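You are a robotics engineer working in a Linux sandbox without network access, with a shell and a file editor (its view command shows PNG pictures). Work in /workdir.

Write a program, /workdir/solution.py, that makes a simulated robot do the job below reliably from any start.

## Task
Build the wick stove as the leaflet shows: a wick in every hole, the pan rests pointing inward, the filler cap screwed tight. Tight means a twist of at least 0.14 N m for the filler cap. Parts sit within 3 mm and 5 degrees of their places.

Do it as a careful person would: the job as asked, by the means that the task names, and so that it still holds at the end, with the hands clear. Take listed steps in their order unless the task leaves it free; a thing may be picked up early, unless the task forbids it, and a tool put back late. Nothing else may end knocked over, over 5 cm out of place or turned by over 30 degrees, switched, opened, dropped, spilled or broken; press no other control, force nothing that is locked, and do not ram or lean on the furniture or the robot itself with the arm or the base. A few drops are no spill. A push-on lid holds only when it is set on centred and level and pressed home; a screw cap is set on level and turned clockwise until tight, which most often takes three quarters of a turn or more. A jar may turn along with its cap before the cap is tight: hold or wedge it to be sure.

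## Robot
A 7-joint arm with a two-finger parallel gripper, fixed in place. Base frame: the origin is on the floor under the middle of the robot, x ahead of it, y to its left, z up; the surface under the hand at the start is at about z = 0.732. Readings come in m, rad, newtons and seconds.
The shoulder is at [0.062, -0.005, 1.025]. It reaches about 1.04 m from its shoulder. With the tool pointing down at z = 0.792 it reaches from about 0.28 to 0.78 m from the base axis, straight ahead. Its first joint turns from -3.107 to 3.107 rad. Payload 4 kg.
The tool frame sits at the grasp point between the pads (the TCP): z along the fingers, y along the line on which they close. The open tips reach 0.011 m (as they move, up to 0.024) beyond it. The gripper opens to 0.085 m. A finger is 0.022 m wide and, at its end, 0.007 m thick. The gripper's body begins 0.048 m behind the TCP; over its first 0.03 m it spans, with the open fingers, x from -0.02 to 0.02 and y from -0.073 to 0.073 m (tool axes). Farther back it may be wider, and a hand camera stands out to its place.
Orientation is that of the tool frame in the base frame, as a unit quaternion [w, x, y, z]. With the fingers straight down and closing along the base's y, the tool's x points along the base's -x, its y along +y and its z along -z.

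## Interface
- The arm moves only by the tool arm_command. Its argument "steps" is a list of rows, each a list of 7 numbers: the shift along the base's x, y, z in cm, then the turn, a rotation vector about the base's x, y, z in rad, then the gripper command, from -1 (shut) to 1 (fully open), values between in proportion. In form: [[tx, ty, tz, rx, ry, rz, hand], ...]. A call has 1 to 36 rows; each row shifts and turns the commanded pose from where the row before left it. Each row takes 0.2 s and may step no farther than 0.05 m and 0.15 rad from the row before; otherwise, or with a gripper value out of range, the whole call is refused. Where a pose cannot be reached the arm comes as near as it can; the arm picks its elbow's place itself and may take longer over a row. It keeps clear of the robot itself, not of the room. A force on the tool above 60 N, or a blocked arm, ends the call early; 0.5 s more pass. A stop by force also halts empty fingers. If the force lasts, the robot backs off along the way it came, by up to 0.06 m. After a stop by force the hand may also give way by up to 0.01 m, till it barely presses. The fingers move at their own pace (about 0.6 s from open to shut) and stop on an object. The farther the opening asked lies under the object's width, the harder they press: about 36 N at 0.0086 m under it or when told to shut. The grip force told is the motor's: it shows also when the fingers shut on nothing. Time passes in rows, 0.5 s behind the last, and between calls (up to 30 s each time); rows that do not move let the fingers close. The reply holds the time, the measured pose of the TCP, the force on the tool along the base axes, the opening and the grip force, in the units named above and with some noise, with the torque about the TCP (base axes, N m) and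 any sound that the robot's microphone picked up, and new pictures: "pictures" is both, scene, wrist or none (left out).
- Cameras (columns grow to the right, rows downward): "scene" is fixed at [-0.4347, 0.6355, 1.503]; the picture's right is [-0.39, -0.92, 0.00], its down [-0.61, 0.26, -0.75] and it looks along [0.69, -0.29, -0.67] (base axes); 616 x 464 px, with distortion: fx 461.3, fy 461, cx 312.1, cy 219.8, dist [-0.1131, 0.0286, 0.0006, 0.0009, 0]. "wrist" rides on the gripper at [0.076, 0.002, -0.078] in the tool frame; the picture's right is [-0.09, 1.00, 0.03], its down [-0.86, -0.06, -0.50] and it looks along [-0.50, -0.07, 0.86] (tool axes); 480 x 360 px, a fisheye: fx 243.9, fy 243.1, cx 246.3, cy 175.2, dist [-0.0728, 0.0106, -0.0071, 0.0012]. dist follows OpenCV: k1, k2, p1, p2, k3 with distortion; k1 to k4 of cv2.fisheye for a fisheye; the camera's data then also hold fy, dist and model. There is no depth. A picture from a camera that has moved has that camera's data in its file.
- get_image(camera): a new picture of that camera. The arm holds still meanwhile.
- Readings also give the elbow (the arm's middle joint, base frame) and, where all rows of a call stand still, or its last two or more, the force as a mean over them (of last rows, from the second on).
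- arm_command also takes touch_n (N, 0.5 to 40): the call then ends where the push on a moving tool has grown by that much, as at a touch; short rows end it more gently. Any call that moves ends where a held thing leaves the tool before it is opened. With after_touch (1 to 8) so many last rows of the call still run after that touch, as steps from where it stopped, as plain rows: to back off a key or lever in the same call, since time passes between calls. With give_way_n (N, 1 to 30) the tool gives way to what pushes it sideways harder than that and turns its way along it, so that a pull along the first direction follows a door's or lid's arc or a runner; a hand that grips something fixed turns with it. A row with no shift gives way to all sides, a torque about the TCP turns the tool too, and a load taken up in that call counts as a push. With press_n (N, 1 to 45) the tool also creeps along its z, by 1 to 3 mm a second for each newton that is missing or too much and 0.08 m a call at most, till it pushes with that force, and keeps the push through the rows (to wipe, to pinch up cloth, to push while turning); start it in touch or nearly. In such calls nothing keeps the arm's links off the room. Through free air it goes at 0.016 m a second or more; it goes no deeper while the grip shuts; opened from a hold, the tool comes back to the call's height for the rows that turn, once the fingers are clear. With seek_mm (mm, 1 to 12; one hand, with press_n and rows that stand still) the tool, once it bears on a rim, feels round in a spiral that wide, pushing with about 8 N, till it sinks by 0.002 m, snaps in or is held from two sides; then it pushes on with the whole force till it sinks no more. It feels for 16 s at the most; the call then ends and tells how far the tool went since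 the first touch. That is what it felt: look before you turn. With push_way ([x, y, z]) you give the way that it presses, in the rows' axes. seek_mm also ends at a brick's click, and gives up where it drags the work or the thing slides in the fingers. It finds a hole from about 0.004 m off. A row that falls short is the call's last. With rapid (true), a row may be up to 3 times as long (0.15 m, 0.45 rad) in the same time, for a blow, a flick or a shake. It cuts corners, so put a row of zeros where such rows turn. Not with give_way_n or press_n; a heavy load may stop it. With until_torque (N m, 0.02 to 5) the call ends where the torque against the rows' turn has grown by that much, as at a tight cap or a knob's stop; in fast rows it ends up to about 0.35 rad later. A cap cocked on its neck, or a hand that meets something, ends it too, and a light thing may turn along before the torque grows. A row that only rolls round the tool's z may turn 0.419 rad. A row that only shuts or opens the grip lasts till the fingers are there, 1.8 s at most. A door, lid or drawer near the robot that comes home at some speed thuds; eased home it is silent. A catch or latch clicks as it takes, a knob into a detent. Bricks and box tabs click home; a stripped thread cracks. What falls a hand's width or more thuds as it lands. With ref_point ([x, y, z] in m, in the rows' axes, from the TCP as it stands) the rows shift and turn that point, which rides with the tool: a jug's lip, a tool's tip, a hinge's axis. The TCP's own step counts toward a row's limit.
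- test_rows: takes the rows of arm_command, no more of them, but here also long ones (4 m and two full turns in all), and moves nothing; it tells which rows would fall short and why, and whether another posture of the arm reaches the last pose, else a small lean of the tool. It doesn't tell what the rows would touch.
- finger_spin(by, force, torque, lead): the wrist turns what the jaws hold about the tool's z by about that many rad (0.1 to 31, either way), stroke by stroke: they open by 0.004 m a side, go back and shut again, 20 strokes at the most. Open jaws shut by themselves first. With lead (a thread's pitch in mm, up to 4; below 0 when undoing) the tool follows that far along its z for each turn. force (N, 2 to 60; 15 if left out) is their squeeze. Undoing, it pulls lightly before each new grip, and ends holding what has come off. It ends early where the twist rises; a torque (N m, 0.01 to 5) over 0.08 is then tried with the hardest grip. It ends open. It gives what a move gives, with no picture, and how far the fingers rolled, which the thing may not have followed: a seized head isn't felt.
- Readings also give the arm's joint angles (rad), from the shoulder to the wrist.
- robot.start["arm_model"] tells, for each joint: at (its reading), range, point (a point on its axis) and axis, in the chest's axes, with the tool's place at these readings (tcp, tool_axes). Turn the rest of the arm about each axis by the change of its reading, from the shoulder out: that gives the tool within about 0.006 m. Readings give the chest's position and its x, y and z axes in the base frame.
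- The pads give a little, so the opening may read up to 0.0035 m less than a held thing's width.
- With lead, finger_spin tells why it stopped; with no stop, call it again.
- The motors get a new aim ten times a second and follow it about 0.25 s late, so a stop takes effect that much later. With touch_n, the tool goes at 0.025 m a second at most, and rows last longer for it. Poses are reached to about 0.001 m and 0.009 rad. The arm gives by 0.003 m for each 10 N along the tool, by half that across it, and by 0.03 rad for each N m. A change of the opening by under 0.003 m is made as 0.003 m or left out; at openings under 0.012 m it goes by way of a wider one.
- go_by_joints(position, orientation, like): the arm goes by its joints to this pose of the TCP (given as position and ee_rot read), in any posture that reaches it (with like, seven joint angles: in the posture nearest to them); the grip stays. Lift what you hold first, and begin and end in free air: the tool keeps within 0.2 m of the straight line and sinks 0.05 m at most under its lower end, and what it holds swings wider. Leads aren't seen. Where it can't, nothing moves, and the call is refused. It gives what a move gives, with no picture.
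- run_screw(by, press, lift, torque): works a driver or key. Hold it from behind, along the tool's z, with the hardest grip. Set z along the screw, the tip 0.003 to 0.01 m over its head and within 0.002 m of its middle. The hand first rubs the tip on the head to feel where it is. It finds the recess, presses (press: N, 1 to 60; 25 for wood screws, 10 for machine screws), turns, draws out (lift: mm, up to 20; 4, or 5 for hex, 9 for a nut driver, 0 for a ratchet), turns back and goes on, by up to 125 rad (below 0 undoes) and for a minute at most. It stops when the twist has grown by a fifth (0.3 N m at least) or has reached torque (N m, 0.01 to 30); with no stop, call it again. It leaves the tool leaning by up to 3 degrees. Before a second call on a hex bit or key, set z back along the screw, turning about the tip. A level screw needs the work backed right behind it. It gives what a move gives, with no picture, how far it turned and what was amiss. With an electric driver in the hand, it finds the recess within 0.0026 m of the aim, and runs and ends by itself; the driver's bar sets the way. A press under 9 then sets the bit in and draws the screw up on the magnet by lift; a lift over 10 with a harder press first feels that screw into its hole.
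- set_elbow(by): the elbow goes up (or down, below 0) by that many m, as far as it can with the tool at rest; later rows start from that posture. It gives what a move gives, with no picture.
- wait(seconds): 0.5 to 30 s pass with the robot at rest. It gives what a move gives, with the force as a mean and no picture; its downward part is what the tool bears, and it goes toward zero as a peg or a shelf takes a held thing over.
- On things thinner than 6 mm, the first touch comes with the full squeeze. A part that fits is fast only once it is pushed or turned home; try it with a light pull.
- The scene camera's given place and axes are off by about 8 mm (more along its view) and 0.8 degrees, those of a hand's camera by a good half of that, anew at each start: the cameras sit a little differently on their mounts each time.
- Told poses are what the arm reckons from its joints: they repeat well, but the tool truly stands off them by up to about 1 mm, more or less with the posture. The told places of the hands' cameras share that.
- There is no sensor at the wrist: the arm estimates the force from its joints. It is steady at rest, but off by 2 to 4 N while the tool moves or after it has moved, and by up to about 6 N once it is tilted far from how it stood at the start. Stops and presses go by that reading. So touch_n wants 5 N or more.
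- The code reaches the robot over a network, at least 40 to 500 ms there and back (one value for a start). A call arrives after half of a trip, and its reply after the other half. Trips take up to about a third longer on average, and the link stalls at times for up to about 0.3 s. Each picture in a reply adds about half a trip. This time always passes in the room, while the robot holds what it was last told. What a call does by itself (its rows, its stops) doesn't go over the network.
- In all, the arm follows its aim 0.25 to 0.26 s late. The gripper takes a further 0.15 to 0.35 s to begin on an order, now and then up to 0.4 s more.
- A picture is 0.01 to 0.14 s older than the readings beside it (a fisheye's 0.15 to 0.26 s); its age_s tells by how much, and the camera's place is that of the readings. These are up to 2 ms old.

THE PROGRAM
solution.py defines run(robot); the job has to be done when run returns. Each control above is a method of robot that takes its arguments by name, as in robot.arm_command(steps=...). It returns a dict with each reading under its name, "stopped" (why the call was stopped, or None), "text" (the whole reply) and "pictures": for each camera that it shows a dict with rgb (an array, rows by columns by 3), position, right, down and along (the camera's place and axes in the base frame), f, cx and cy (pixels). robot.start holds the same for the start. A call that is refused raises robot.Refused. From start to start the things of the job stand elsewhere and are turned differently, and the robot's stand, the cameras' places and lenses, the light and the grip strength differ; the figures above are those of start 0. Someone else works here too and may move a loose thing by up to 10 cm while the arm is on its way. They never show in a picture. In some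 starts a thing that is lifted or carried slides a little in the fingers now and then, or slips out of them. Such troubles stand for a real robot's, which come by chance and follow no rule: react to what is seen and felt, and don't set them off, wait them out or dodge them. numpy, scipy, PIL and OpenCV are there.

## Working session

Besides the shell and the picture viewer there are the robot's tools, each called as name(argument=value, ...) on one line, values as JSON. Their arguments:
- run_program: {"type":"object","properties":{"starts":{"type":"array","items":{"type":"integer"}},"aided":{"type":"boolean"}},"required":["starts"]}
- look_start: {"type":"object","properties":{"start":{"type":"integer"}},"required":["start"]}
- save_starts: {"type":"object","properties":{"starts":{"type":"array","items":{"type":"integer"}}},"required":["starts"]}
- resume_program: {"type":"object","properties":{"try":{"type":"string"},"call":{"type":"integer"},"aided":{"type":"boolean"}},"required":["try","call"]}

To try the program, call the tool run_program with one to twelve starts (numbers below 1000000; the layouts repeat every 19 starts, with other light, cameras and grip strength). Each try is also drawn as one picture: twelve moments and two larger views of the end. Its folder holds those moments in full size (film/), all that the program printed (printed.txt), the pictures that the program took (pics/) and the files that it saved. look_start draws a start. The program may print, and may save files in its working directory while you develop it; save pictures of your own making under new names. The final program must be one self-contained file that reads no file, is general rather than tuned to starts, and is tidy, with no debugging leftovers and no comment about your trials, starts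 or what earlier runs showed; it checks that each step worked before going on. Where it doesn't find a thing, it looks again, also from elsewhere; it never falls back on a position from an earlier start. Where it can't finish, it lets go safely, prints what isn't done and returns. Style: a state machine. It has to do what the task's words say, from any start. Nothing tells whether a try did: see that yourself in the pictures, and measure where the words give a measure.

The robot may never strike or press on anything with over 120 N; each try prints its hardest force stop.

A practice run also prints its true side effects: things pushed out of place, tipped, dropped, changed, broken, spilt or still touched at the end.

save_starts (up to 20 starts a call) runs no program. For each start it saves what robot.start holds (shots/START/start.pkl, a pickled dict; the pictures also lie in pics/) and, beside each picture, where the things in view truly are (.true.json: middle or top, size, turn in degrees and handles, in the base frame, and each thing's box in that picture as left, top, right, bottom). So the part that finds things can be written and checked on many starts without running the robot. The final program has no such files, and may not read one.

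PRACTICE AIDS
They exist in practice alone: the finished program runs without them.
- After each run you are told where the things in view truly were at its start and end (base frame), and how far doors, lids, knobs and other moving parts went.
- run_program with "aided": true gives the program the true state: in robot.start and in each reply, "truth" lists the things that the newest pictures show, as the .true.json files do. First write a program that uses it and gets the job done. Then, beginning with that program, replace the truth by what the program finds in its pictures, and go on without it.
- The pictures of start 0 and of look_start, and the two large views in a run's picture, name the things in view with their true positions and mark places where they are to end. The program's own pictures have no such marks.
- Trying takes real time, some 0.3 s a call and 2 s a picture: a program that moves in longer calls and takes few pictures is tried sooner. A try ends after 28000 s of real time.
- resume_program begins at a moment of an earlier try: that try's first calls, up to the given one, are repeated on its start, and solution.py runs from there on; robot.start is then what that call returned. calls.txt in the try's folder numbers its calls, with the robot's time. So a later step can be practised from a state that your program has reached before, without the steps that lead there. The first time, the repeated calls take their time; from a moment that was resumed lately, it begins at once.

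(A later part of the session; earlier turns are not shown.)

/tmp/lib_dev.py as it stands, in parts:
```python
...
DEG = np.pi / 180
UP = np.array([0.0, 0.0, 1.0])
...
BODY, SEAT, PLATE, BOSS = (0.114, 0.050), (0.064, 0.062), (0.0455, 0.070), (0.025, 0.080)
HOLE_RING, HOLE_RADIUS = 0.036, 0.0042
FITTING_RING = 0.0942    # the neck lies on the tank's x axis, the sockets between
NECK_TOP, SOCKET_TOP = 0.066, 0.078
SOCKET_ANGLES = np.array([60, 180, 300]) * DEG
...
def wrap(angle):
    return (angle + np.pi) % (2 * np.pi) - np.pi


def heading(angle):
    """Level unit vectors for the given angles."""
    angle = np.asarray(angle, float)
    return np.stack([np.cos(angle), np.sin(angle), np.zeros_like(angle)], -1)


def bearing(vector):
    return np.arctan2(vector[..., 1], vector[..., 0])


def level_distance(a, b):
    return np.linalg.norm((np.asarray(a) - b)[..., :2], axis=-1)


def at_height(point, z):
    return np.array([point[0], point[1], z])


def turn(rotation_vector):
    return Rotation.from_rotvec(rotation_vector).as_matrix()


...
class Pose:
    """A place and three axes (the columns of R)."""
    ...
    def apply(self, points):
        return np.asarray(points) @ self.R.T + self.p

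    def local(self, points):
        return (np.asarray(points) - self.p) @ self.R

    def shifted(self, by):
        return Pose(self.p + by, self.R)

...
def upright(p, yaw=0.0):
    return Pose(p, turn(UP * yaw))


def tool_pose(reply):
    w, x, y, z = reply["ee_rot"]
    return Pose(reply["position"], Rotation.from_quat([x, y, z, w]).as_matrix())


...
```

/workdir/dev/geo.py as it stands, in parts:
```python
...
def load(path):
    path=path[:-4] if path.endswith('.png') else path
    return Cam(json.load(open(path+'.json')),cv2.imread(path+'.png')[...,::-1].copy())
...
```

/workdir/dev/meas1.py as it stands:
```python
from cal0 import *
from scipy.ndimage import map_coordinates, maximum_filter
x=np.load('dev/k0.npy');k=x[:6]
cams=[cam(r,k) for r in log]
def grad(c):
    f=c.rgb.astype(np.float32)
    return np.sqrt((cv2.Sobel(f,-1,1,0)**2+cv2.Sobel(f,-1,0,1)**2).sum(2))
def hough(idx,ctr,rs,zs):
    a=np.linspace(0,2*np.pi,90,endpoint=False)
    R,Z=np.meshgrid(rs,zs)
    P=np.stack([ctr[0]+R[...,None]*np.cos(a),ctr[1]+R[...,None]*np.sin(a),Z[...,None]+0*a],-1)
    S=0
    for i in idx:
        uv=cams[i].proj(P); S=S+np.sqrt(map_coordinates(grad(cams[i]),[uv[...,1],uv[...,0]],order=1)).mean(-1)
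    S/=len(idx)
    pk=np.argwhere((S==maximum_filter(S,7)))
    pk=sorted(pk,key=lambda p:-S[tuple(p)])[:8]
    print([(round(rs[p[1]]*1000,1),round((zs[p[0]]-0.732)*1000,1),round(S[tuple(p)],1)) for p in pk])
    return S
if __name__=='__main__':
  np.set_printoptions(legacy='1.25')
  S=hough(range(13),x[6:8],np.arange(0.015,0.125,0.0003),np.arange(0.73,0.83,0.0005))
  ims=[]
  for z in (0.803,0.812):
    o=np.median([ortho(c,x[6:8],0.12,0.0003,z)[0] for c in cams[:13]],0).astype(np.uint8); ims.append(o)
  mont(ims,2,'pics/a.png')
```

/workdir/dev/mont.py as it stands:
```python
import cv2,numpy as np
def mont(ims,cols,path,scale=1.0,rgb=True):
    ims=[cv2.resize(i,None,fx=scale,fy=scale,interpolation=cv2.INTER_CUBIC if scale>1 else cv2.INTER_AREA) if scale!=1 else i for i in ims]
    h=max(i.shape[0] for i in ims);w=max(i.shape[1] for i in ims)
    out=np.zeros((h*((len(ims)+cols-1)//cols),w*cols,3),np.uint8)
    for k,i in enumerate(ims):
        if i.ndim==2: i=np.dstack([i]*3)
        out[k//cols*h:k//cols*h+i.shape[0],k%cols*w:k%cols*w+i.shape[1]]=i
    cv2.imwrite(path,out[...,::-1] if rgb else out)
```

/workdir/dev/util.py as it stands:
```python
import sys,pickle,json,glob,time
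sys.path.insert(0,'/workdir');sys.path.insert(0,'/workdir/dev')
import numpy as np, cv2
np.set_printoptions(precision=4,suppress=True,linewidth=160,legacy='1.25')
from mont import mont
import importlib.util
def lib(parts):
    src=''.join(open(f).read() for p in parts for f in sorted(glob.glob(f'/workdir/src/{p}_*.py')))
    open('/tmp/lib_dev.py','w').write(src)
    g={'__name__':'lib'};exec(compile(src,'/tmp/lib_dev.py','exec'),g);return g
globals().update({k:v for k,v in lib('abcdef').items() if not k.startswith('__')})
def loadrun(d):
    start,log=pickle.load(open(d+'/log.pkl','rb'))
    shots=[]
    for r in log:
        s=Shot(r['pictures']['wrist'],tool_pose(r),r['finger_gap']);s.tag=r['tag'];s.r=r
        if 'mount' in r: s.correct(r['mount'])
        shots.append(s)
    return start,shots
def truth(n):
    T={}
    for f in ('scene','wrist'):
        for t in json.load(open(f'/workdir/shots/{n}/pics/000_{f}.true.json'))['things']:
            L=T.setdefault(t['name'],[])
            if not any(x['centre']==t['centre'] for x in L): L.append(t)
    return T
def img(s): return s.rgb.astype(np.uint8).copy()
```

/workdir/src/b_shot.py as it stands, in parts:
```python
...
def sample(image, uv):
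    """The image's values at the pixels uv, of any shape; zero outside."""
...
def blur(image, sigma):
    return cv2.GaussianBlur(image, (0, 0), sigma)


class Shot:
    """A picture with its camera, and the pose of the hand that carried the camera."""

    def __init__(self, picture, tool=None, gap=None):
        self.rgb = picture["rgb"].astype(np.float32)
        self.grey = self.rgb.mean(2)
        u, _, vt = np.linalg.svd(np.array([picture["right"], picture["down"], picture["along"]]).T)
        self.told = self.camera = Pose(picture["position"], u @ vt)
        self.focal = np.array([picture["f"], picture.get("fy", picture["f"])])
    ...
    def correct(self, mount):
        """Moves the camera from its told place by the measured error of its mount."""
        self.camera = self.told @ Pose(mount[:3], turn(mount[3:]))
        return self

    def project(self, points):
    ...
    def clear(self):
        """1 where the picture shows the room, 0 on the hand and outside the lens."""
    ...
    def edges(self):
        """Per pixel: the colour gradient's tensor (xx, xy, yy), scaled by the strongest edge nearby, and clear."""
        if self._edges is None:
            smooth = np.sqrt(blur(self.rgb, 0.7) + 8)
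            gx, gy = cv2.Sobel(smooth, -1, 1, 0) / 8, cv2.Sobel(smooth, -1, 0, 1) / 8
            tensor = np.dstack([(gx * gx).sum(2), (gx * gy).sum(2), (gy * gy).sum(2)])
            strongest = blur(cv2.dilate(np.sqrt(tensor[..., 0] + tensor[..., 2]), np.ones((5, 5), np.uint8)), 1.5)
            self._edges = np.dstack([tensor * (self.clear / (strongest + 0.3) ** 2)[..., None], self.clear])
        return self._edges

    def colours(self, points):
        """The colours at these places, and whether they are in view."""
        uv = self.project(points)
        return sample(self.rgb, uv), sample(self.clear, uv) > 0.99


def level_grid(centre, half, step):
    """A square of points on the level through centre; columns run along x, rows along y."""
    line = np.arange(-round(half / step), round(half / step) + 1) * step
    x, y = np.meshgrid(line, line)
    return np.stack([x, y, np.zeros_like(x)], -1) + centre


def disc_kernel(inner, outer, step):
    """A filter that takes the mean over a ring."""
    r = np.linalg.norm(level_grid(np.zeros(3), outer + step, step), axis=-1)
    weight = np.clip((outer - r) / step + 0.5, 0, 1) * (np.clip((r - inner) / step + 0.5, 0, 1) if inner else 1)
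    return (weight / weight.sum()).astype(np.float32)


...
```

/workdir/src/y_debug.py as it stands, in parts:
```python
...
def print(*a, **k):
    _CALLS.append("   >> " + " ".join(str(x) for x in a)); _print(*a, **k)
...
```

View /workdir/pics/a.png

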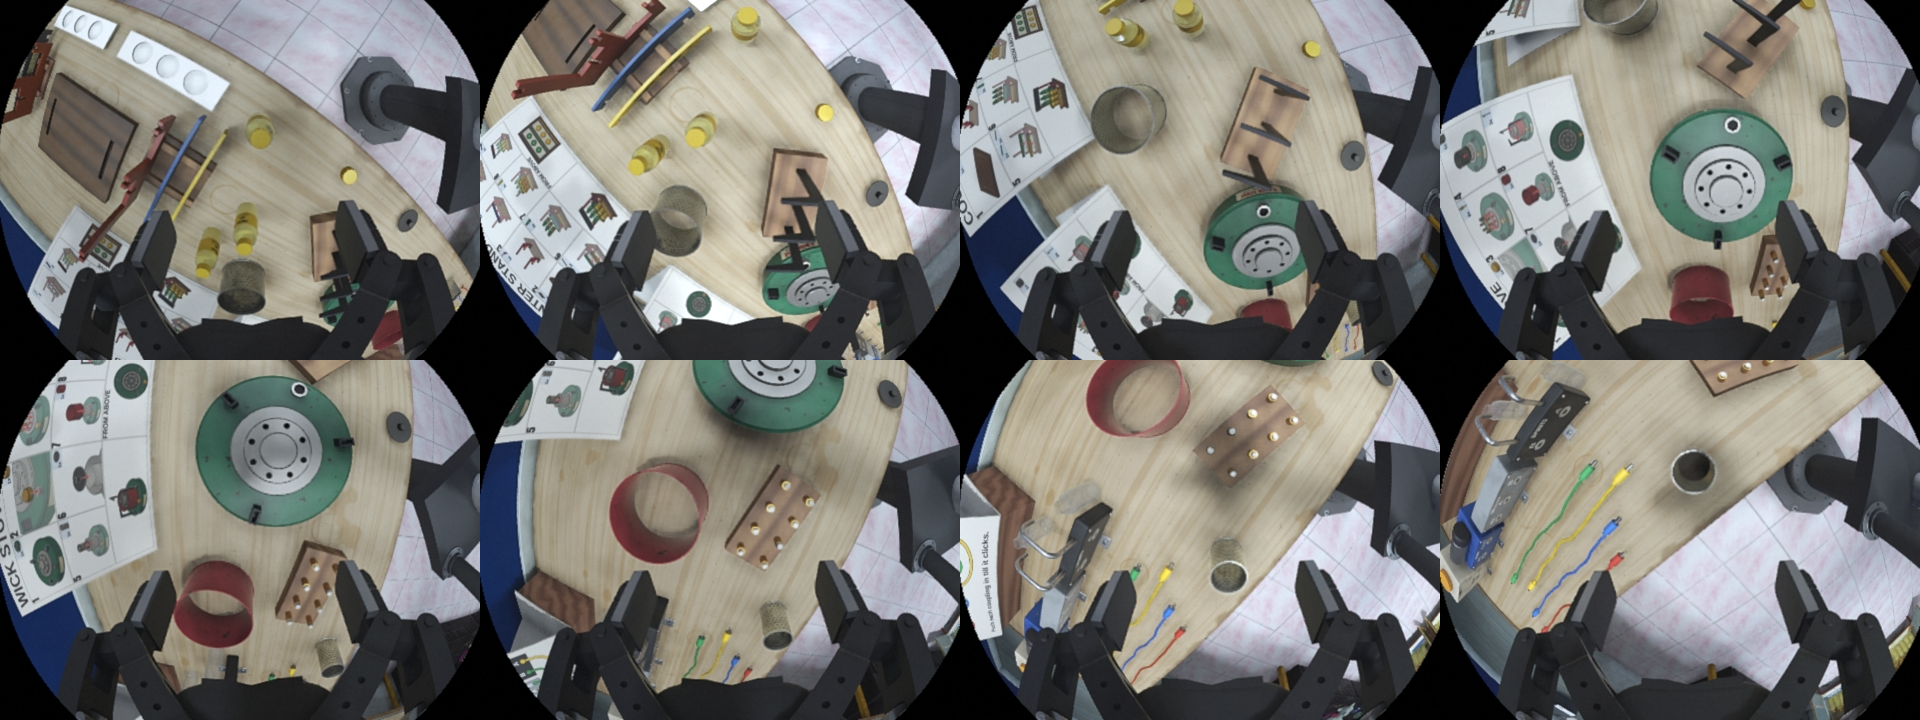

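```bash
cd /workdir; python3 - <<'E'
import sys; sys.path.insert(0,'dev')
from util import *
for n in range(19):
    T=truth(n);t=T['stove tank'][0];c=np.array(t['centre']);sh=np.array([0.06,0,0])
    az=bearing(c-sh)
    def f(p):
        p=np.array(p);return f"({level_distance(p,sh):.2f},{wrap(bearing(p-sh)-az)/DEG:4.0f})"
    s=f"{n:2d} az{az/DEG:4.0f} tank{f(c)} neck{wrap((t['yaw']-90)*DEG-az)/DEG:5.0f}"
    for k,nm in [('wide flame sleeve','wd'),('narrow flame sleeve','nr'),('wind shield','sh'),('flame spreader','sp')]:
        s+=f" {nm}"+(f(T[k][0]['centre']) if k in T else '  --  ')
    if 'stove wick' in T: s+=" wk"+f(np.mean([x['centre'] for x in T['stove wick']],0))
    if 'pan rest' in T:
        m=np.mean([x['centre'] for x in T['pan rest']],0)
        s+=" rs"+f(m)+str([int(wrap((x['yaw']+180)*DEG-bearing(m-sh))/DEG) for x in T['pan rest']])
    print(s, [k for k in T if k not in ('stove tank','stove wick','wide flame sleeve','narrow flame sleeve','wind shield','flame spreader','pan rest')], set(x['tilt'] for k in T for x in T[k]))
E
```

```text
 0 az  51 tank(0.55,   0) neck -107 wd(0.70, -27) nr(0.58,  48) sh(0.69,  23) sp(0.33, -13) wk(0.52,  27) rs(0.52, -25)[-21, -21, -21] [] {0, 2}
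 1 az  47 tank(0.61,   0) neck -101 wd(0.74, -17) nr(0.73,  33) sh(0.77,  20) sp(0.42,  19) wk(0.59,  37) rs(0.56, -25)[-20, -20, -20] [] {0, 2}
 2 az  49 tank(0.68,   0) neck  179 wd(0.74,  21) nr(0.81,  14) sh(0.75, -19) sp(0.47,  -1) wk(0.64,  29) rs(0.58, -26)[28, 28, 28] [] {0, 2}
 3 az  56 tank(0.64,   0) neck  152 wd(0.67, -20) nr(0.81,  14) sh(0.73,  30) sp(0.70,  17) wk(0.56,  23) rs(0.55, -28)[4, 4, 4] [] {0, 2}
 4 az  54 tank(0.71,   0) neck  164 wd(0.74,  34) nr(0.81,  22) sh(0.68, -18) sp(0.45,   4) wk(0.61,  24) rs(0.58, -24)[31, 31, 31] [] {0, 2}
 5 az  59 tank(0.57,   0) neck -177 wd(0.65,  18) nr(0.82,  24) sh(0.64, -21) sp(0.39,  -2) wk(0.56,  29) rs(0.49, -28)[48, 48, 48] [] {0, 2}
 6 az  60 tank(0.63,   0) neck  168 wd(0.81,  14) nr(0.78,  30) sh(0.49, -31) sp(0.64,  16) wk(0.59,  30) rs(0.68, -28)[-31, -31, -31] [] {0, 2}
 7 az  54 tank(0.53,   0) neck  173 wd(0.72,  20) nr(0.66,  39) sh(0.41, -32) sp(0.37,   2) wk(0.53,  30) rs(0.62, -31)[-96, -96, -96] [] {0, 2}
 8 az  47 tank(0.62,   0) neck -164 wd(0.71,  18) nr(0.75,  27) sh(0.77, -22) sp(0.45,  -4) wk(0.56,  29) rs(0.56, -29)[42, 42, 42] [] {0, 2}
 9 az  53 tank(0.62,   0) neck -174 wd(0.72,  18) nr(0.83,  28) sh(0.44, -28) sp(0.43,  16) wk(0.56,  27) rs(0.61, -26)[94, 94, 94] [] {0, 2}
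10 az  50 tank(0.51,   0) neck -171 wd(0.43, -34) nr(0.63,  33) sh(0.57,  24) sp(0.36,  17) wk(0.46,  39) rs(0.60, -29)[-83, -83, -83] [] {0, 2}
11 az  46 tank(0.55,   0) neck  -17 wd(0.60, -25) nr(0.71,  29) sh(0.66,  19) sp(0.37,  19) wk(0.57,  36) rs(0.42, -26)[25, 25, 25] [] {0, 2}
12 az  40 tank(0.50,   0) neck -176 wd(0.64,  22) nr(0.44,  41) sh(0.59, -28) sp(0.38,  17) wk(0.52,  27) rs(0.51, -42)[57, 57, 57] [] {0, 2}
13 az  55 tank(0.52,   0) neck -173 wd(0.72,  13) nr(0.70,  30) sh(0.40, -28) sp(0.57,  21) wk(0.50,  30) rs(0.57, -29)[-166, -166, -166] [] {0, 2}
14 az  62 tank(0.55,   0) neck  151 wd(0.63,  24) nr(0.79,  18) sh(0.38, -28) sp(0.40,  17) wk(0.54,  35) rs(0.61, -30)[168, 168, 168] [] {0, 2}
15 az  57 tank(0.56,   0) neck  165 wd(0.67, -28) nr(0.73,  34) sh(0.47, -34) sp(0.64,  39) wk(0.49,  30) rs(0.74,  12)[-73, -73, -73] [] {0, 2}
16 az  39 tank(0.56,   0) neck -166 wd(0.70, -23) nr(0.65,  33) sh(0.67,  23) sp(0.41,  12) wk(0.49,  35) rs(0.49, -25)[72, 72, 72] [] {0, 2}
17 az  51 tank(0.65,   0) neck  175 wd(0.79,  12) nr(0.84,  24) sh(0.77, -24) sp(0.51,   9) wk(0.61,  25) rs(0.60, -28)[41, 41, 41] [] {0, 2}
18 az  50 tank(0.56,   0) neck   65 wd(0.77,  25) nr(0.69,  14) sh(0.59, -29) sp(0.35,  16) wk(0.52,  25) rs(0.39, -28)[29, 30, 29] [] {0, 2}
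```

```bash
cd /workdir; cat > src/c_shape.py <<'E'
# ---------------------------------------------------------------- shapes

def strokes(a, b, spacing=0.004):
    """Points along the line from a to b, each with the line's direction."""
    a, b = np.asarray(a, float), np.asarray(b, float)
    length = np.linalg.norm(b - a)
    count = int(np.clip(length / spacing, 2, 16))
    points = a + (b - a) * ((np.arange(count) + 0.5) / count)[:, None]
    return np.hstack([points, np.tile((b - a) / length, (count, 1))])


class Ring:
    """An upright tube, a cylinder where it has no inner radius, or a mere circle where it has no height."""

    def __init__(self, outer, bottom, top, inner=0.0, at=(0, 0, 0), rims=None):
        self.outer, self.bottom, self.top, self.inner, self.at = outer, bottom, top, inner, np.array(at)
        self.rims = rims or {(r, z) for r in (outer, inner) for z in (bottom, top) if r}

    def distance(self, points):
        r = np.hypot(points[..., 0] - self.at[0], points[..., 1] - self.at[1])
        across = np.maximum(r - self.outer, self.inner - r) if self.inner else r - self.outer
        along = np.maximum(points[..., 2] - self.top, self.bottom - points[..., 2])
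        return np.where((across > 0) & (along > 0), np.hypot(across, along), np.maximum(across, along))

    def edges(self, eye):
        rows = []
        for radius, z in self.rims:
            angles = np.linspace(0, 2 * np.pi, int(np.clip(radius / 0.0007, 12, 56)), endpoint=False)
            rows.append(np.hstack([self.at + radius * heading(angles) + UP * z, heading(angles + np.pi / 2)]))
        away = level_distance(eye, self.at)
        if self.top - self.bottom > 0.005 and away > 1.3 * self.outer + 0.1 * abs(eye[2] - self.top):
            for side in (-1, 1):
                flank = self.at + self.outer * heading(bearing(eye - self.at) + side * np.arccos(self.outer / away))
                rows.append(strokes(flank + UP * self.bottom, flank + UP * self.top))
        return np.vstack(rows)


class Slab:
    """A dark, flat piece: convex corners (x, z), counterclockwise, and a thickness along y."""

    def __init__(self, corners, thickness, yaw=0.0):
        self.corners, self.half, self.axes = np.array(corners), thickness / 2, turn(UP * yaw)
        sides = np.roll(self.corners, -1, 0) - self.corners
        self.normals = sides[:, ::-1] * [1, -1] / np.linalg.norm(sides, axis=1, keepdims=True)
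        self.offsets = (self.normals * self.corners).sum(1)

    def distance(self, points):
        points = points @ self.axes
        return np.maximum((points[..., ::2] @ self.normals.T - self.offsets).max(-1), np.abs(points[..., 1]) - self.half)

    def edges(self, eye):
        front, back = (np.insert(self.corners, 1, y, 1) @ self.axes.T for y in (-self.half, self.half))
        pairs = [*zip(front, np.roll(front, 1, 0)), *zip(back, np.roll(back, 1, 0)), *zip(front, back)]
        return np.vstack([strokes(a, b) for a, b in pairs])


class Thing:
    """Something on the bench: its kind and where it is."""

    def __init__(self, kind, pose):
        self.kind, self.pose = kind, pose

    def distance(self, points):
        return self.kind.distance(self.pose.local(points))

    @property
    def middle(self):
        return self.pose.apply(UP * self.kind.height / 2)


class Kind:
    """A kind of thing: its pieces, and spots on it that have a telling colour."""

    def __init__(self, name, pieces, radius, height, tint=None, spots=()):
        self.name, self.pieces, self.radius, self.height = name, pieces, radius, height
        self.tint, self.spots = tint, np.array(spots)

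    def distance(self, points):
        return np.min([piece.distance(points) for piece in self.pieces], 0)

    def outline(self, pose, eye, others=()):
        """The edges that show from eye: points and directions, in the thing's own frame."""
        eye = pose.local(eye)
        rows = [piece.edges(eye) for piece in self.pieces]
        dark = np.concatenate([np.full(len(r), isinstance(piece, Slab)) for r, piece in zip(rows, self.pieces)])
        rows = np.vstack(rows)
        rays = eye - rows[:, :3]
        rays /= np.linalg.norm(rays, axis=1, keepdims=True)
        for piece in self.pieces:
            if isinstance(piece, Slab):
                keep = ~dark | (piece.distance(rows[:, :3] - 0.001 * rays) > -1e-5)
                rows, rays, dark = rows[keep], rays[keep], dark[keep]
        paths = rows[:, None, :3] + rays[:, None] * np.arange(0.001, 0.16, 0.002)[:, None]
        shown = np.ones(len(rows), bool)
        for piece in self.pieces:
            if isinstance(piece, Slab) or piece.top > piece.bottom:
                shown[shown] = piece.distance(paths[shown]).min(1) > -2e-5
        paths = pose.apply(paths)
        for other in others:
            near = shown & (level_distance(paths[:, ::8], other.middle).min(1) < other.kind.radius + 0.02)
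            if near.any():
                shown[near] = other.distance(paths[near]).min(1) > -0.0005
        return rows[shown, :3], rows[shown, 3:]


def darkness(rgb):
    return np.clip((0.8 - rgb.mean(-1)) / 0.25, 0, 1)


def brassiness(rgb):
    return np.clip(((rgb[..., :2].min(-1) - rgb[..., 2]) / (rgb[..., :2].mean(-1) + 0.05) - 0.22) / 0.2, 0, 1)


def redness(rgb):
    return np.clip(((rgb[..., 0] - rgb[..., 1]) / (rgb[..., 0] + 0.05) - 0.15) / 0.2, 0, 1)


def circle(radius, z, count=8):
    return radius * heading(np.arange(count) * 2 * np.pi / count) + UP * z


def box(x0, x1, z0, z1):
    return [(x0, z0), (x1, z0), (x1, z1), (x0, z1)]


TANK = Kind("tank", [Ring(0.114, 0, 0.050, rims=[(0.114, 0.0485)]), Ring(0.064, 0.050, 0.062, rims=[(0.064, 0.050), (0.064, 0.060)]),
                     Ring(0.0455, 0.062, 0.070, rims=[(0.0455, 0.062)]), Ring(0.025, 0.070, 0.080, rims=[(0.025, 0.070)]),
                     Ring(0.011, 0.050, NECK_TOP, at=FITTING_RING * heading(0.0), rims=[(0.011, NECK_TOP), (0.007, NECK_TOP)]),
                     *(Ring(HOLE_RADIUS, PLATE[1], PLATE[1], at=place) for place in circle(HOLE_RING, 0)),
                     *(Slab(box(FITTING_RING - 0.011, FITTING_RING + 0.011, 0.050, SOCKET_TOP), 0.011, angle)
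                       for angle in SOCKET_ANGLES)], 0.114, 0.080)
CAP = Kind("filler cap", [Ring(0.0148, 0, 0.016)], 0.015, 0.016, brassiness, circle(0.009, 0.016))
WICK = Kind("wick", [Ring(0.004, 0.050, 0.058), Ring(0.006, 0.028, 0.050), Ring(0.004, 0, 0.028)], 0.006, 0.058)
WIDE = Kind("wide sleeve", [Ring(0.0485, 0, 0.085, 0.0461)], 0.0485, 0.085)
NARROW = Kind("narrow sleeve", [Ring(0.028, 0, 0.090, 0.0256)], 0.028, 0.090)
SHIELD = Kind("wind shield", [Ring(0.0675, 0, 0.095, 0.065)], 0.0675, 0.095, redness, circle(0.066, 0.05, 16))
SPREADER = Kind("flame spreader", [Ring(0.007, 0.011, 0.025), Ring(0.030, 0.008, 0.011, rims=[(0.030, 0.0095)]),
                                   Ring(0.025, 0, 0.008)], 0.030, 0.025, darkness, circle(0.02, 0.011))
REST = Kind("pan rest", [Slab(box(-0.0075, 0.0075, 0, 0.143), 0.005),
                         Slab([(0.0075, 0.125), (0.0505, 0.135), (0.0505, 0.143), (0, 0.143), (0, 0.125)], 0.005)],
            0.051, 0.143, darkness,
            [(0, 0, z) for z in np.linspace(0.04, 0.135, 8)] + [(x, 0, 0.139) for x in np.linspace(0.01, 0.047, 6)])
BOTTLE = Kind("bottle", [Ring(0.014, 0.085, 0.1)], 0.02, 0.1, brassiness, circle(0.008, 0.1))


# ---------------------------------------------------------------- matching shapes to pictures

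class Match:
    """Rates poses of a thing, close to a first guess, by how well its edges lie on those in the pictures."""

    def __init__(self, kind, pose, shots, others=()):
        self.kind, self.pose, self.views = kind, pose, []
        for shot in shots:
            if not shot.shows(pose.apply(circle(kind.radius, kind.height))).any():
                continue
            points, along = kind.outline(pose, shot.camera.p, others)
            uv = shot.project(pose.apply(points))
            step = shot.project(pose.apply(points + 0.001 * along)) - uv
            length = np.linalg.norm(step, axis=-1)
            keep = shot.shows(pose.apply(points))
            if keep.sum() >= 8:
                x, y = (step / length[:, None])[keep].T
                self.views.append((shot, points[keep], np.stack([y * y, -2 * x * y, x * x], -1), length[keep] / length.max()))
        self.weight = sum(weights.sum() for *_, weights in self.views)

    def rate(self, shifts, spins, pivot):
        """Scores from 0 to 1 for the guess turned about pivot by each of spins, and shifted."""
        total = np.zeros(len(shifts))
        for shot, points, across, weights in self.views:
            moved = (self.pose.apply(points) - pivot) @ spins.transpose(0, 2, 1) + (pivot + shifts)[:, None]
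            tensor = sample(shot.edges, shot.project(moved))
            strength = 2 * (tensor[..., :3] * across).sum(-1) - tensor[..., 0] - tensor[..., 2]
            total += np.sqrt(np.maximum(strength, 0)) @ weights
        return total / (self.weight + 1e-9)

    def best(self, freedom, pivot=None, rounds=8, count=120, caution=0.002):
        """The best pose and its score. Each row of freedom is a likely move: a shift and a rotation vector."""
        pivot = self.pose.apply(UP * self.kind.height) if pivot is None else pivot
        random = np.random.default_rng(0)
        mean, spread = np.zeros(len(freedom)), np.eye(len(freedom))
        for _ in range(rounds):
            tries = np.vstack([mean, random.multivariate_normal(mean, spread, count)])
            moves = tries @ freedom
            scores = self.rate(moves[:, :3], turn(moves[:, 3:]), pivot)
            order = np.argsort(caution * (tries ** 2).sum(1) - scores)
            mean, elite = tries[order[:3]].mean(0), tries[order[:count // 8]]
            spread = 0.8 * np.cov(elite.T) + 0.2 * spread
        move = moves[order[0]]
        R = turn(move[3:])
        return Pose(pivot + R @ (self.pose.p - pivot) + move[:3], R @ self.pose.R), scores[order[0]]


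def freedom(level, height=0.0, lean=0.0, yaw=0.0):
    sizes = np.array([level, level, height, lean, lean, yaw])
    return np.diag(sizes)[sizes > 0]


def peaks(score, count, apart):
    """The indices of the highest values that lie at least so many cells apart."""
    score, found = score.astype(np.float32), []
    for _ in range(count):
        found.append(np.unravel_index(score.argmax(), score.shape))
        cv2.circle(score, (int(found[-1][1]), int(found[-1][0])), int(apart), -9.0, -1)
    return found


def rim_guesses(shot, radius, centre, half, count):
    """Likely middles of a level circle that lies on centre's level and within half of it."""
    step = float(np.clip(radius / 6, 0.0008, 0.0016))
    grid = level_grid(centre, half + radius, step)
    rgb, seen = shot.colours(grid)
    xx, xy, yy = np.moveaxis(edge_tensor(rgb) * seen[..., None], -1, 0)
    kernel = disc_kernel(radius - step, radius + step, step)
    angle = 2 * bearing(level_grid(np.zeros(3), len(kernel) // 2, 1))
    score = (cv2.filter2D(xx - yy, -1, kernel * np.cos(angle), borderType=cv2.BORDER_CONSTANT)
             + cv2.filter2D(2 * xy, -1, kernel * np.sin(angle), borderType=cv2.BORDER_CONSTANT))
    return [(score[i], grid[i]) for i in peaks(score, count, max(radius, 0.012) / step)]
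E
python3 - <<'E'
import re
s=open('/workdir/src/b_shot.py').read()
s=s.replace('''class Shot:''','''def edge_tensor(rgb):
    """Per pixel: the colour gradient's tensor (xx, xy, yy), scaled by the strongest edge nearby."""
    smooth = np.sqrt(blur(rgb, 0.7) + 8)
    gx, gy = cv2.Sobel(smooth, -1, 1, 0) / 8, cv2.Sobel(smooth, -1, 0, 1) / 8
    tensor = np.dstack([(gx * gx).sum(2), (gx * gy).sum(2), (gy * gy).sum(2)])
    strongest = blur(cv2.dilate(np.sqrt(tensor[..., 0] + tensor[..., 2]), np.ones((5, 5), np.uint8)), 1.5)
    return tensor / ((strongest + 0.3) ** 2)[..., None]


class Shot:''')
a=s.index('        """Per pixel: the colour gradient\'s tensor (xx, xy, yy), scaled by the strongest edge nearby, and clear."""')
b=s.index('        return self._edges')
s=s[:a]+'''        if self._edges is None:
            self._edges = edge_tensor(self.rgb) * self.clear[..., None]
'''+s[b:]
s=s.replace('''    def colours(self, points):''','''    def shows(self, points):
        return sample(self.clear, self.project(points)) > 0.99

    def colours(self, points):''')
open('/workdir/src/b_shot.py','w').write(s)
E
cat >> dev/util.py <<'E'
def draw(im,s,kind,pose,others=(),col=(255,0,255),k=1,off=(0,0)):
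    P,_=kind.outline(pose,s.camera.p,others)
    for u,v in (s.project(pose.apply(P))-off+0.5)*k-0.5: cv2.circle(im,(int(round(u*16)),int(round(v*16))),12 if k>1 else 6,col,-1,cv2.LINE_AA,4)
    return im
def crop(s,things,centre,w=60,k=4,others=(),h=None):
    h=h or w
    u,v=s.project(centre).round().astype(int);M=np.array([[k,0,-(u-w-0.5)*k-0.5],[0,k,-(v-h-0.5)*k-0.5]],float)
    im=cv2.warpAffine(img(s),M,(2*w*k,2*h*k),flags=cv2.INTER_CUBIC)
    for (kind,pose),col in zip(things,[(255,0,255),(0,255,255),(0,255,0)]*9): draw(im,s,kind,pose,others,col,k,(u-w,v-h))
    return im
def survey(d):
    start,shots=loadrun(d);mount,p,yaw=pickle.load(open(d+'/cal.pkl','rb'))
    for s in shots: s.correct(mount)
    return shots,upright(p,yaw),truth(int(d.split('start')[1])%19)
def true_pose(t,kind,z0=None):
    c=np.array(t['centre'])
    if kind.name=='pan rest':
        R=turn(UP*(t['yaw']+180)*DEG)@turn([0,t['tilt']*DEG,0]);return Pose(c-R@[0.0215,0,0.0715],R)
    return upright(at_height(c,t['foot_top_z'][0]),(t['yaw']-90)*DEG if kind.name=='tank' else 0)
NAMES={'stove tank':TANK,'stove wick':WICK,'wide flame sleeve':WIDE,'narrow flame sleeve':NARROW,'wind shield':SHIELD,'flame spreader':SPREADER,'pan rest':REST,'filler cap':CAP}
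E
cat > dev/t3.py <<'E'
from util import *
for d in sorted(glob.glob('runs/00[89]*')):
    shots,tank,T=survey(d);sv=shots[8:];out=d[5:]+' ';t0=time.time()
    for nm,kind in NAMES.items():
        if nm not in T: continue
        tp=true_pose(T[nm][0],kind); p0=tp.shifted([0.0015,-0.001,tank.p[2]-T['stove tank'][0]['foot_top_z'][0]])
        m=Match(kind,p0,sv)
        p,sc=m.best(freedom(0.002,0,0.01 if kind is REST else 0,0.03 if kind in(REST,TANK) else 0))
        e=(p.apply(UP*kind.height)-tp.apply(UP*kind.height))*1000
        out+=f"| {kind.name[-6:]} {sc:.2f} {e[0]:4.1f} {e[1]:4.1f} "
    print(out,round(time.time()-t0,1))
E
python3 dev/t3.py
```

```text
008_start15 | tank 0.62  1.2 -0.2 | wick 0.38  1.3 -0.3 | sleeve 0.59 -0.3 -0.4 | sleeve 0.50  1.5  0.5 | shield 0.66  0.4 -0.6 | reader 0.53  0.8  0.1 | n rest 0.62  0.4 -2.2  0.5
008_start2 | tank 0.60  0.5 -1.2 | wick 0.41  0.4 -1.1 | sleeve 0.62  1.0 -1.8 | sleeve 0.60  1.3 -0.2 | shield 0.67 -0.1 -1.0 | reader 0.56  0.2 -1.2 | n rest 0.64  0.9 -0.7  0.5
008_start4 | tank 0.63  0.0 -0.6 | wick 0.43  0.9  0.3 | sleeve 0.61  0.7 -0.8 | sleeve 0.59  0.3 -0.5 | shield 0.63  0.5  0.0 | reader 0.56  0.0  0.8 | n rest 0.60  0.8  0.6  0.5
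008_start7 | tank 0.62  1.1 -1.0 | wick 0.38  0.9 -0.5 | sleeve 0.57  1.6 -1.7 | sleeve 0.52  1.6 -1.3 | shield 0.65 -0.7 -0.7 | reader 0.51 -0.2 -0.9 | n rest 0.69 -0.1 -1.2  0.6
009_start0 | tank 0.63  0.2 -0.4 | wick 0.46 -0.3 -0.1 | sleeve 0.55 -0.2  0.4 | sleeve 0.52  0.1 -0.1 | shield 0.60 -0.2  0.2 | reader 0.51  0.7  0.9 | n rest 0.54  0.4  0.2  0.5
009_start1 | tank 0.63  1.1 -0.6 | wick 0.41  1.7  0.0 | sleeve 0.61  0.5 -1.4 | sleeve 0.47  2.1  0.3 | shield 0.66  1.2 -1.4 | reader 0.53  0.6 -0.2 | n rest 0.62  0.8  0.1  0.4
009_start11 | tank 0.63 -0.0  0.6 | wick 0.40  0.0  0.7 | sleeve 0.59 -0.1  0.3 | sleeve 0.51  0.6 -0.5 | shield 0.60  0.1  0.3 | reader 0.55 -0.3  0.5 | n rest 0.58  0.4  0.6  0.5
009_start12 | tank 0.62  0.4 -0.4 | wick 0.43  0.8  0.4 | sleeve 0.60  0.7 -0.1 | sleeve 0.54 -0.1  1.3 | shield 0.64  0.5 -0.7 | reader 0.54  0.6  1.1 | n rest 0.60  0.2 -0.4  0.5
009_start16 | tank 0.64 -0.9  0.7 | wick 0.37 -0.9  0.4 | sleeve 0.59 -0.7  0.4 | sleeve 0.52 -0.6 -0.5 | shield 0.62 -0.5  0.6 | reader 0.51 -1.7  0.1 | n rest 0.64 -0.4  0.4  0.5
009_start3 | tank 0.61 -1.0 -0.1 | wick 0.44 -0.9 -0.1 | sleeve 0.58 -0.9  0.5 | sleeve 0.58 -0.3  0.9 | shield 0.62 -0.8 -0.0 | reader 0.52 -0.4  0.0 | n rest 0.61 -0.0 -0.1  0.5
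009_start5 | tank 0.65  0.3 -0.1 | wick 0.41  0.2 -0.3 | sleeve 0.56  0.9  0.1 | sleeve 0.54  0.7  0.3 | shield 0.61  0.6 -0.3 | reader 0.48  1.2  0.5 | n rest 0.59  0.5  0.7  0.5
009_start9 | tank 0.64  1.7  1.2 | wick 0.45  1.0  2.2 | sleeve 0.54  2.4  2.2 | sleeve 0.52  0.9  3.3 | shield 0.58  2.3  0.7 | reader 0.45  1.8  2.3 | n rest 0.67  1.7 -0.8  0.5
```

```bash
cd /workdir; cat > dev/t4.py <<'E'
from util import *
start,log=pickle.load(open('runs/004_start0/log.pkl','rb')) if isinstance(pickle.load(open('runs/004_start0/log.pkl','rb')),tuple) else (None,pickle.load(open('runs/004_start0/log.pkl','rb')))
print(type(log),len(log),[ (k if not isinstance(k,dict) else k.get('tag')) for k in log][:60] if not isinstance(log,dict) else log.keys())
print(np.load('dev/k0.npy'), pickle.load(open('runs/009_start0/cal.pkl','rb')))
E
python3 dev/t4.py | cut -c1-1500; cat dev/geo.py | head -40
```

```text
<class 'list'> 44 ['tank', 'tank', 'tank', 'tank', 'tank', 'tank', 'tank', 'tank', 'tank', 'tank', 'tank', 'tank', 'tank', 'wick', 'wick', 'wick', 'wick', 'wick', 'wick', 'wick', 'wick', 'narrow', 'narrow', 'narrow', 'narrow', 'shield', 'shield', 'shield', 'spreader', 'spreader', 'spreader', 'spreader', 'cap', 'cap', 'cap', 'rest', 'rest', 'rest', 'rest', 'rest', 'rest', 'wide', 'wide', 'wide']
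[ 0.0026 -0.0014 -0.0015 -0.003  -0.007  -0.0028  0.4029  0.4238  0.8024 -0.1869  0.036 ] (array([ 0.0031, -0.001 , -0.0023,  0.0036,  0.0045,  0.0018]), array([0.4029, 0.4238, 0.7328]), -0.9723342395489536)
import numpy as np, cv2, json
class Cam:
    def __init__(s,p,rgb=None):
        s.pos=np.array(p['position'],float)
        R=np.array([p['right'],p['down'],p['along']],float)
        u,_,vt=np.linalg.svd(R); s.R=u@vt
        s.f=np.array([p['f'],p.get('fy',p['f'])]); s.c=np.array([p['cx'],p['cy']])
        s.d=np.array(p['dist'],float); s.fish=p['model']=='fisheye'
        s.rgb=p.get('rgb',rgb)
    def proj(s,P):
        q=(np.asarray(P,float)-s.pos)@s.R.T
        if s.fish:
            r=np.hypot(q[...,0],q[...,1])+1e-12; t=np.arctan2(r,q[...,2]); t2=t*t
            td=t*(1+t2*(s.d[0]+t2*(s.d[1]+t2*(s.d[2]+t2*s.d[3]))))
            xy=q[...,:2]*(td/r)[...,None]
        else:
            x=q[...,0]/q[...,2];y=q[...,1]/q[...,2];r2=x*x+y*y;k1,k2,p1,p2,k3=s.d
            g=1+r2*(k1+r2*(k2+r2*k3))
            xy=np.stack([x*g+2*p1*x*y+p2*(r2+2*x*x),y*g+p1*(r2+2*y*y)+2*p2*x*y],-1)
        return xy*s.f+s.c
    def ray(s,uv):
        uv=np.asarray(uv,float); sh=uv.shape[:-1]
        K=np.array([[s.f[0],0,s.c[0]],[0,s.f[1],s.c[1]],[0,0,1]])
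        p=uv.reshape(-1,1,2)
        n=(cv2.fisheye.undistortPoints(p,K,s.d) if s.fish else cv2.undistortPoints(p,K,s.d)).reshape(sh+(2,))
        d=np.concatenate([n,np.ones(sh+(1,))],-1)@s.R
        return d/np.linalg.norm(d,axis=-1,keepdims=True)
    def onz(s,uv,z):
        d=s.ray(uv); return s.pos+d*((z-s.pos[2])/d[...,2])[...,None]
def load(path):
    path=path[:-4] if path.endswith('.png') else path
    return Cam(json.load(open(path+'.json')),cv2.imread(path+'.png')[...,::-1].copy())
def tri(cams,uvs):
    A=np.zeros((3,3));b=np.zeros(3)
    for c,u in zip(cams,uvs):
        d=c.ray(u);M=np.eye(3)-np.outer(d,d);A+=M;b+=M@c.pos
    return np.linalg.solve(A,b)
```

```bash
cd /workdir; cat > dev/t4.py <<'E'
from util import *
log=pickle.load(open('runs/004_start0/log.pkl','rb'))
mount,tp,ty=pickle.load(open('runs/009_start0/cal.pkl','rb'))
S={}
for r in log:
    S.setdefault(r['tag'],[]).append(Shot(r['pictures']['wrist'],tool_pose(r),r['finger_gap']).correct(mount))
T=truth(0)
if __name__=='__main__':
  ims=[]
  for tag,kind,nm in [('spreader',SPREADER,'flame spreader'),('cap',CAP,None)]:
    p=true_pose(T[nm][0],kind) if nm else upright([0.484,0.071,0.732])
    p,sc=Match(kind,p,S[tag]).best(freedom(0.002,0.001));print(tag,p.p,sc)
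    for s in S[tag]: ims.append(crop(s,[(kind,p)],p.apply(UP*0.012),55,4))
  mont(ims,4,'pics/a.png')
E
python3 dev/t4.py
```

```text
Traceback (most recent call last):
  File "/workdir/dev/t4.py", line 6, in <module>
    S.setdefault(r['tag'],[]).append(Shot(r['pictures']['wrist'],tool_pose(r),r['finger_gap']).correct(mount))
                 ~^^^^^^^
KeyError: 'tag'
```

View /workdir/pics/a.png

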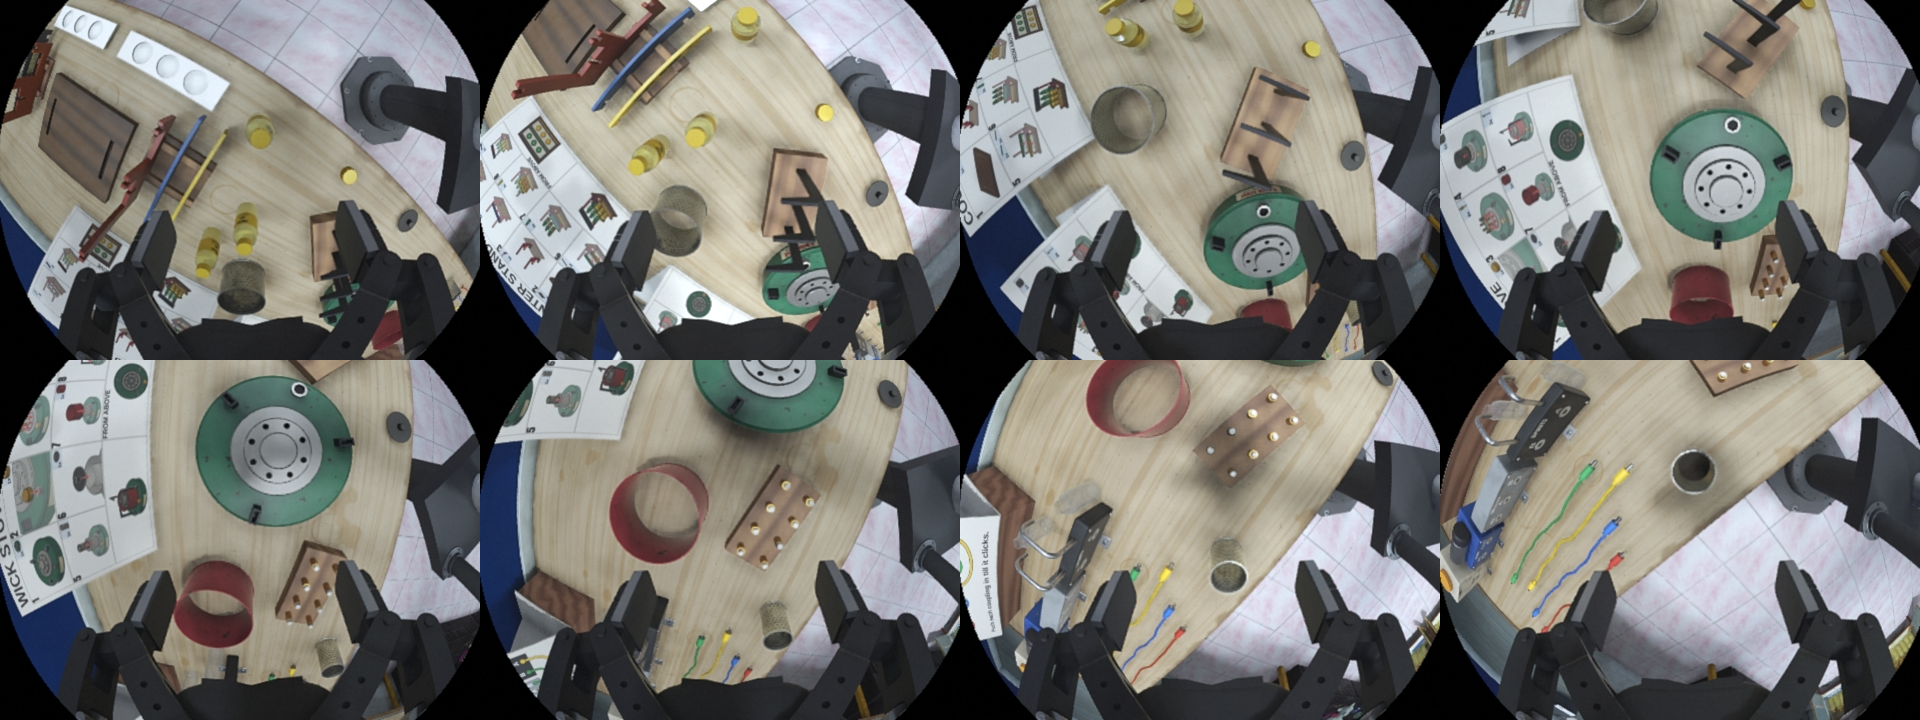

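```bash
cd /workdir; python3 - <<'E'
import pickle
log=pickle.load(open('runs/004_start0/log.pkl','rb'))
print([type(x) for x in log[:2]], log[0].keys() if isinstance(log[0],dict) else len(log[0]), log[-1].keys())
print([ (k,type(v)) for k,v in log[0].items()])
E
grep -n "tag" dev/explib.py dev/meas*.py | head
```

```text
dev/explib.py:13:    def note(s,r,tag):
dev/explib.py:14:        s.r=r;s.sync();r['tag']=tag
dev/explib.py:17:        if tag or extra: print(tag,r['position'],round(s.yaw),r.get('mean force',r['ft_force']),r['torque'],r['finger_gap'],r['grip_force'],r['stopped'] or '',' '.join(extra)[:300])
dev/explib.py:19:    def go(s,p,yaw=None,gap=None,pic='none',tag='',step=0.04,pitch=0,**kw):
dev/explib.py:31:        return s.note(s.robot.arm_command(steps=rows,pictures=pic,**kw),tag)
dev/explib.py:32:    def at(s,p,yaw,tag='',pic='none'):
dev/explib.py:38:        return s.go(p,yaw,pic=pic,tag=tag)
dev/explib.py:39:    def grip(s,gap,tag='',pic='none'):
dev/explib.py:41:        return s.note(s.robot.arm_command(steps=[[0]*6+[s.g]]*3,pictures=pic),tag)
dev/explib.py:42:    def still(s,n,tag='',pic='none',**kw):Traceback (most recent call last):
  File "<stdin>", line 3, in <module>
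AttributeError: 'list' object has no attribute 'keys'
```

```bash
cd /workdir; python3 - <<'E'
import pickle
log=pickle.load(open('runs/004_start0/log.pkl','rb'))
print(len(log),[type(x) for x in log[:2]]);x=log[0]
print(x.keys() if isinstance(x,dict) else [type(y) for y in x])
E
head -12 dev/meas3.py
```

```text
2 [<class 'dict'>, <class 'list'>]
dict_keys(['stopped', 'text', 'time_s', 'position', 'ee_rot', 'ft_force', 'torque', 'finger_gap', 'grip_force', 'joint angles', 'elbow', 'chest position', 'chest axes', 'truth', 'pictures', 'arm_model'])
from meas1 import *
np.set_printoptions(legacy='1.25')
def side(i,ctr,half,res,yaw=None,gain=1):
    c=cams[i]
    if yaw is None:
        d=np.array(ctr)-c.pos; yaw=np.arctan2(d[1],d[0])-np.pi/2
    o=ortho(c,ctr,half,res,ctr[2],((np.cos(yaw),np.sin(yaw),0),(0,0,-1)))[0]
    o=np.clip(o*float(gain),0,255).astype(np.uint8)
    s=int(round(0.01/res)); o[::s,::4]=(255,0,0);o[::4,::s]=(255,0,0)
    return o
ims=[side(37,(0.527,0.282,0.812),0.08,0.00025,np.radians(4),1.5),side(40,(0.534,0.172,0.812),0.08,0.00025,np.radians(4),1.5)]
ims+=[side(16,(0.147,0.574,0.772),0.04,0.000125),side(20,(0.184,0.451,0.772),0.04,0.000125)]
```

```bash
cd /workdir; sed -i "s#^log=pickle.load(open('runs/004_start0/log.pkl','rb'))#log=pickle.load(open('runs/004_start0/log.pkl','rb'))[1]#" dev/t4.py; python3 dev/t4.py
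```

```text
spreader [0.3178 0.2001 0.7339] 0.5423682583728323
cap [0.4849 0.0705 0.731 ] 0.6053398150408698
```

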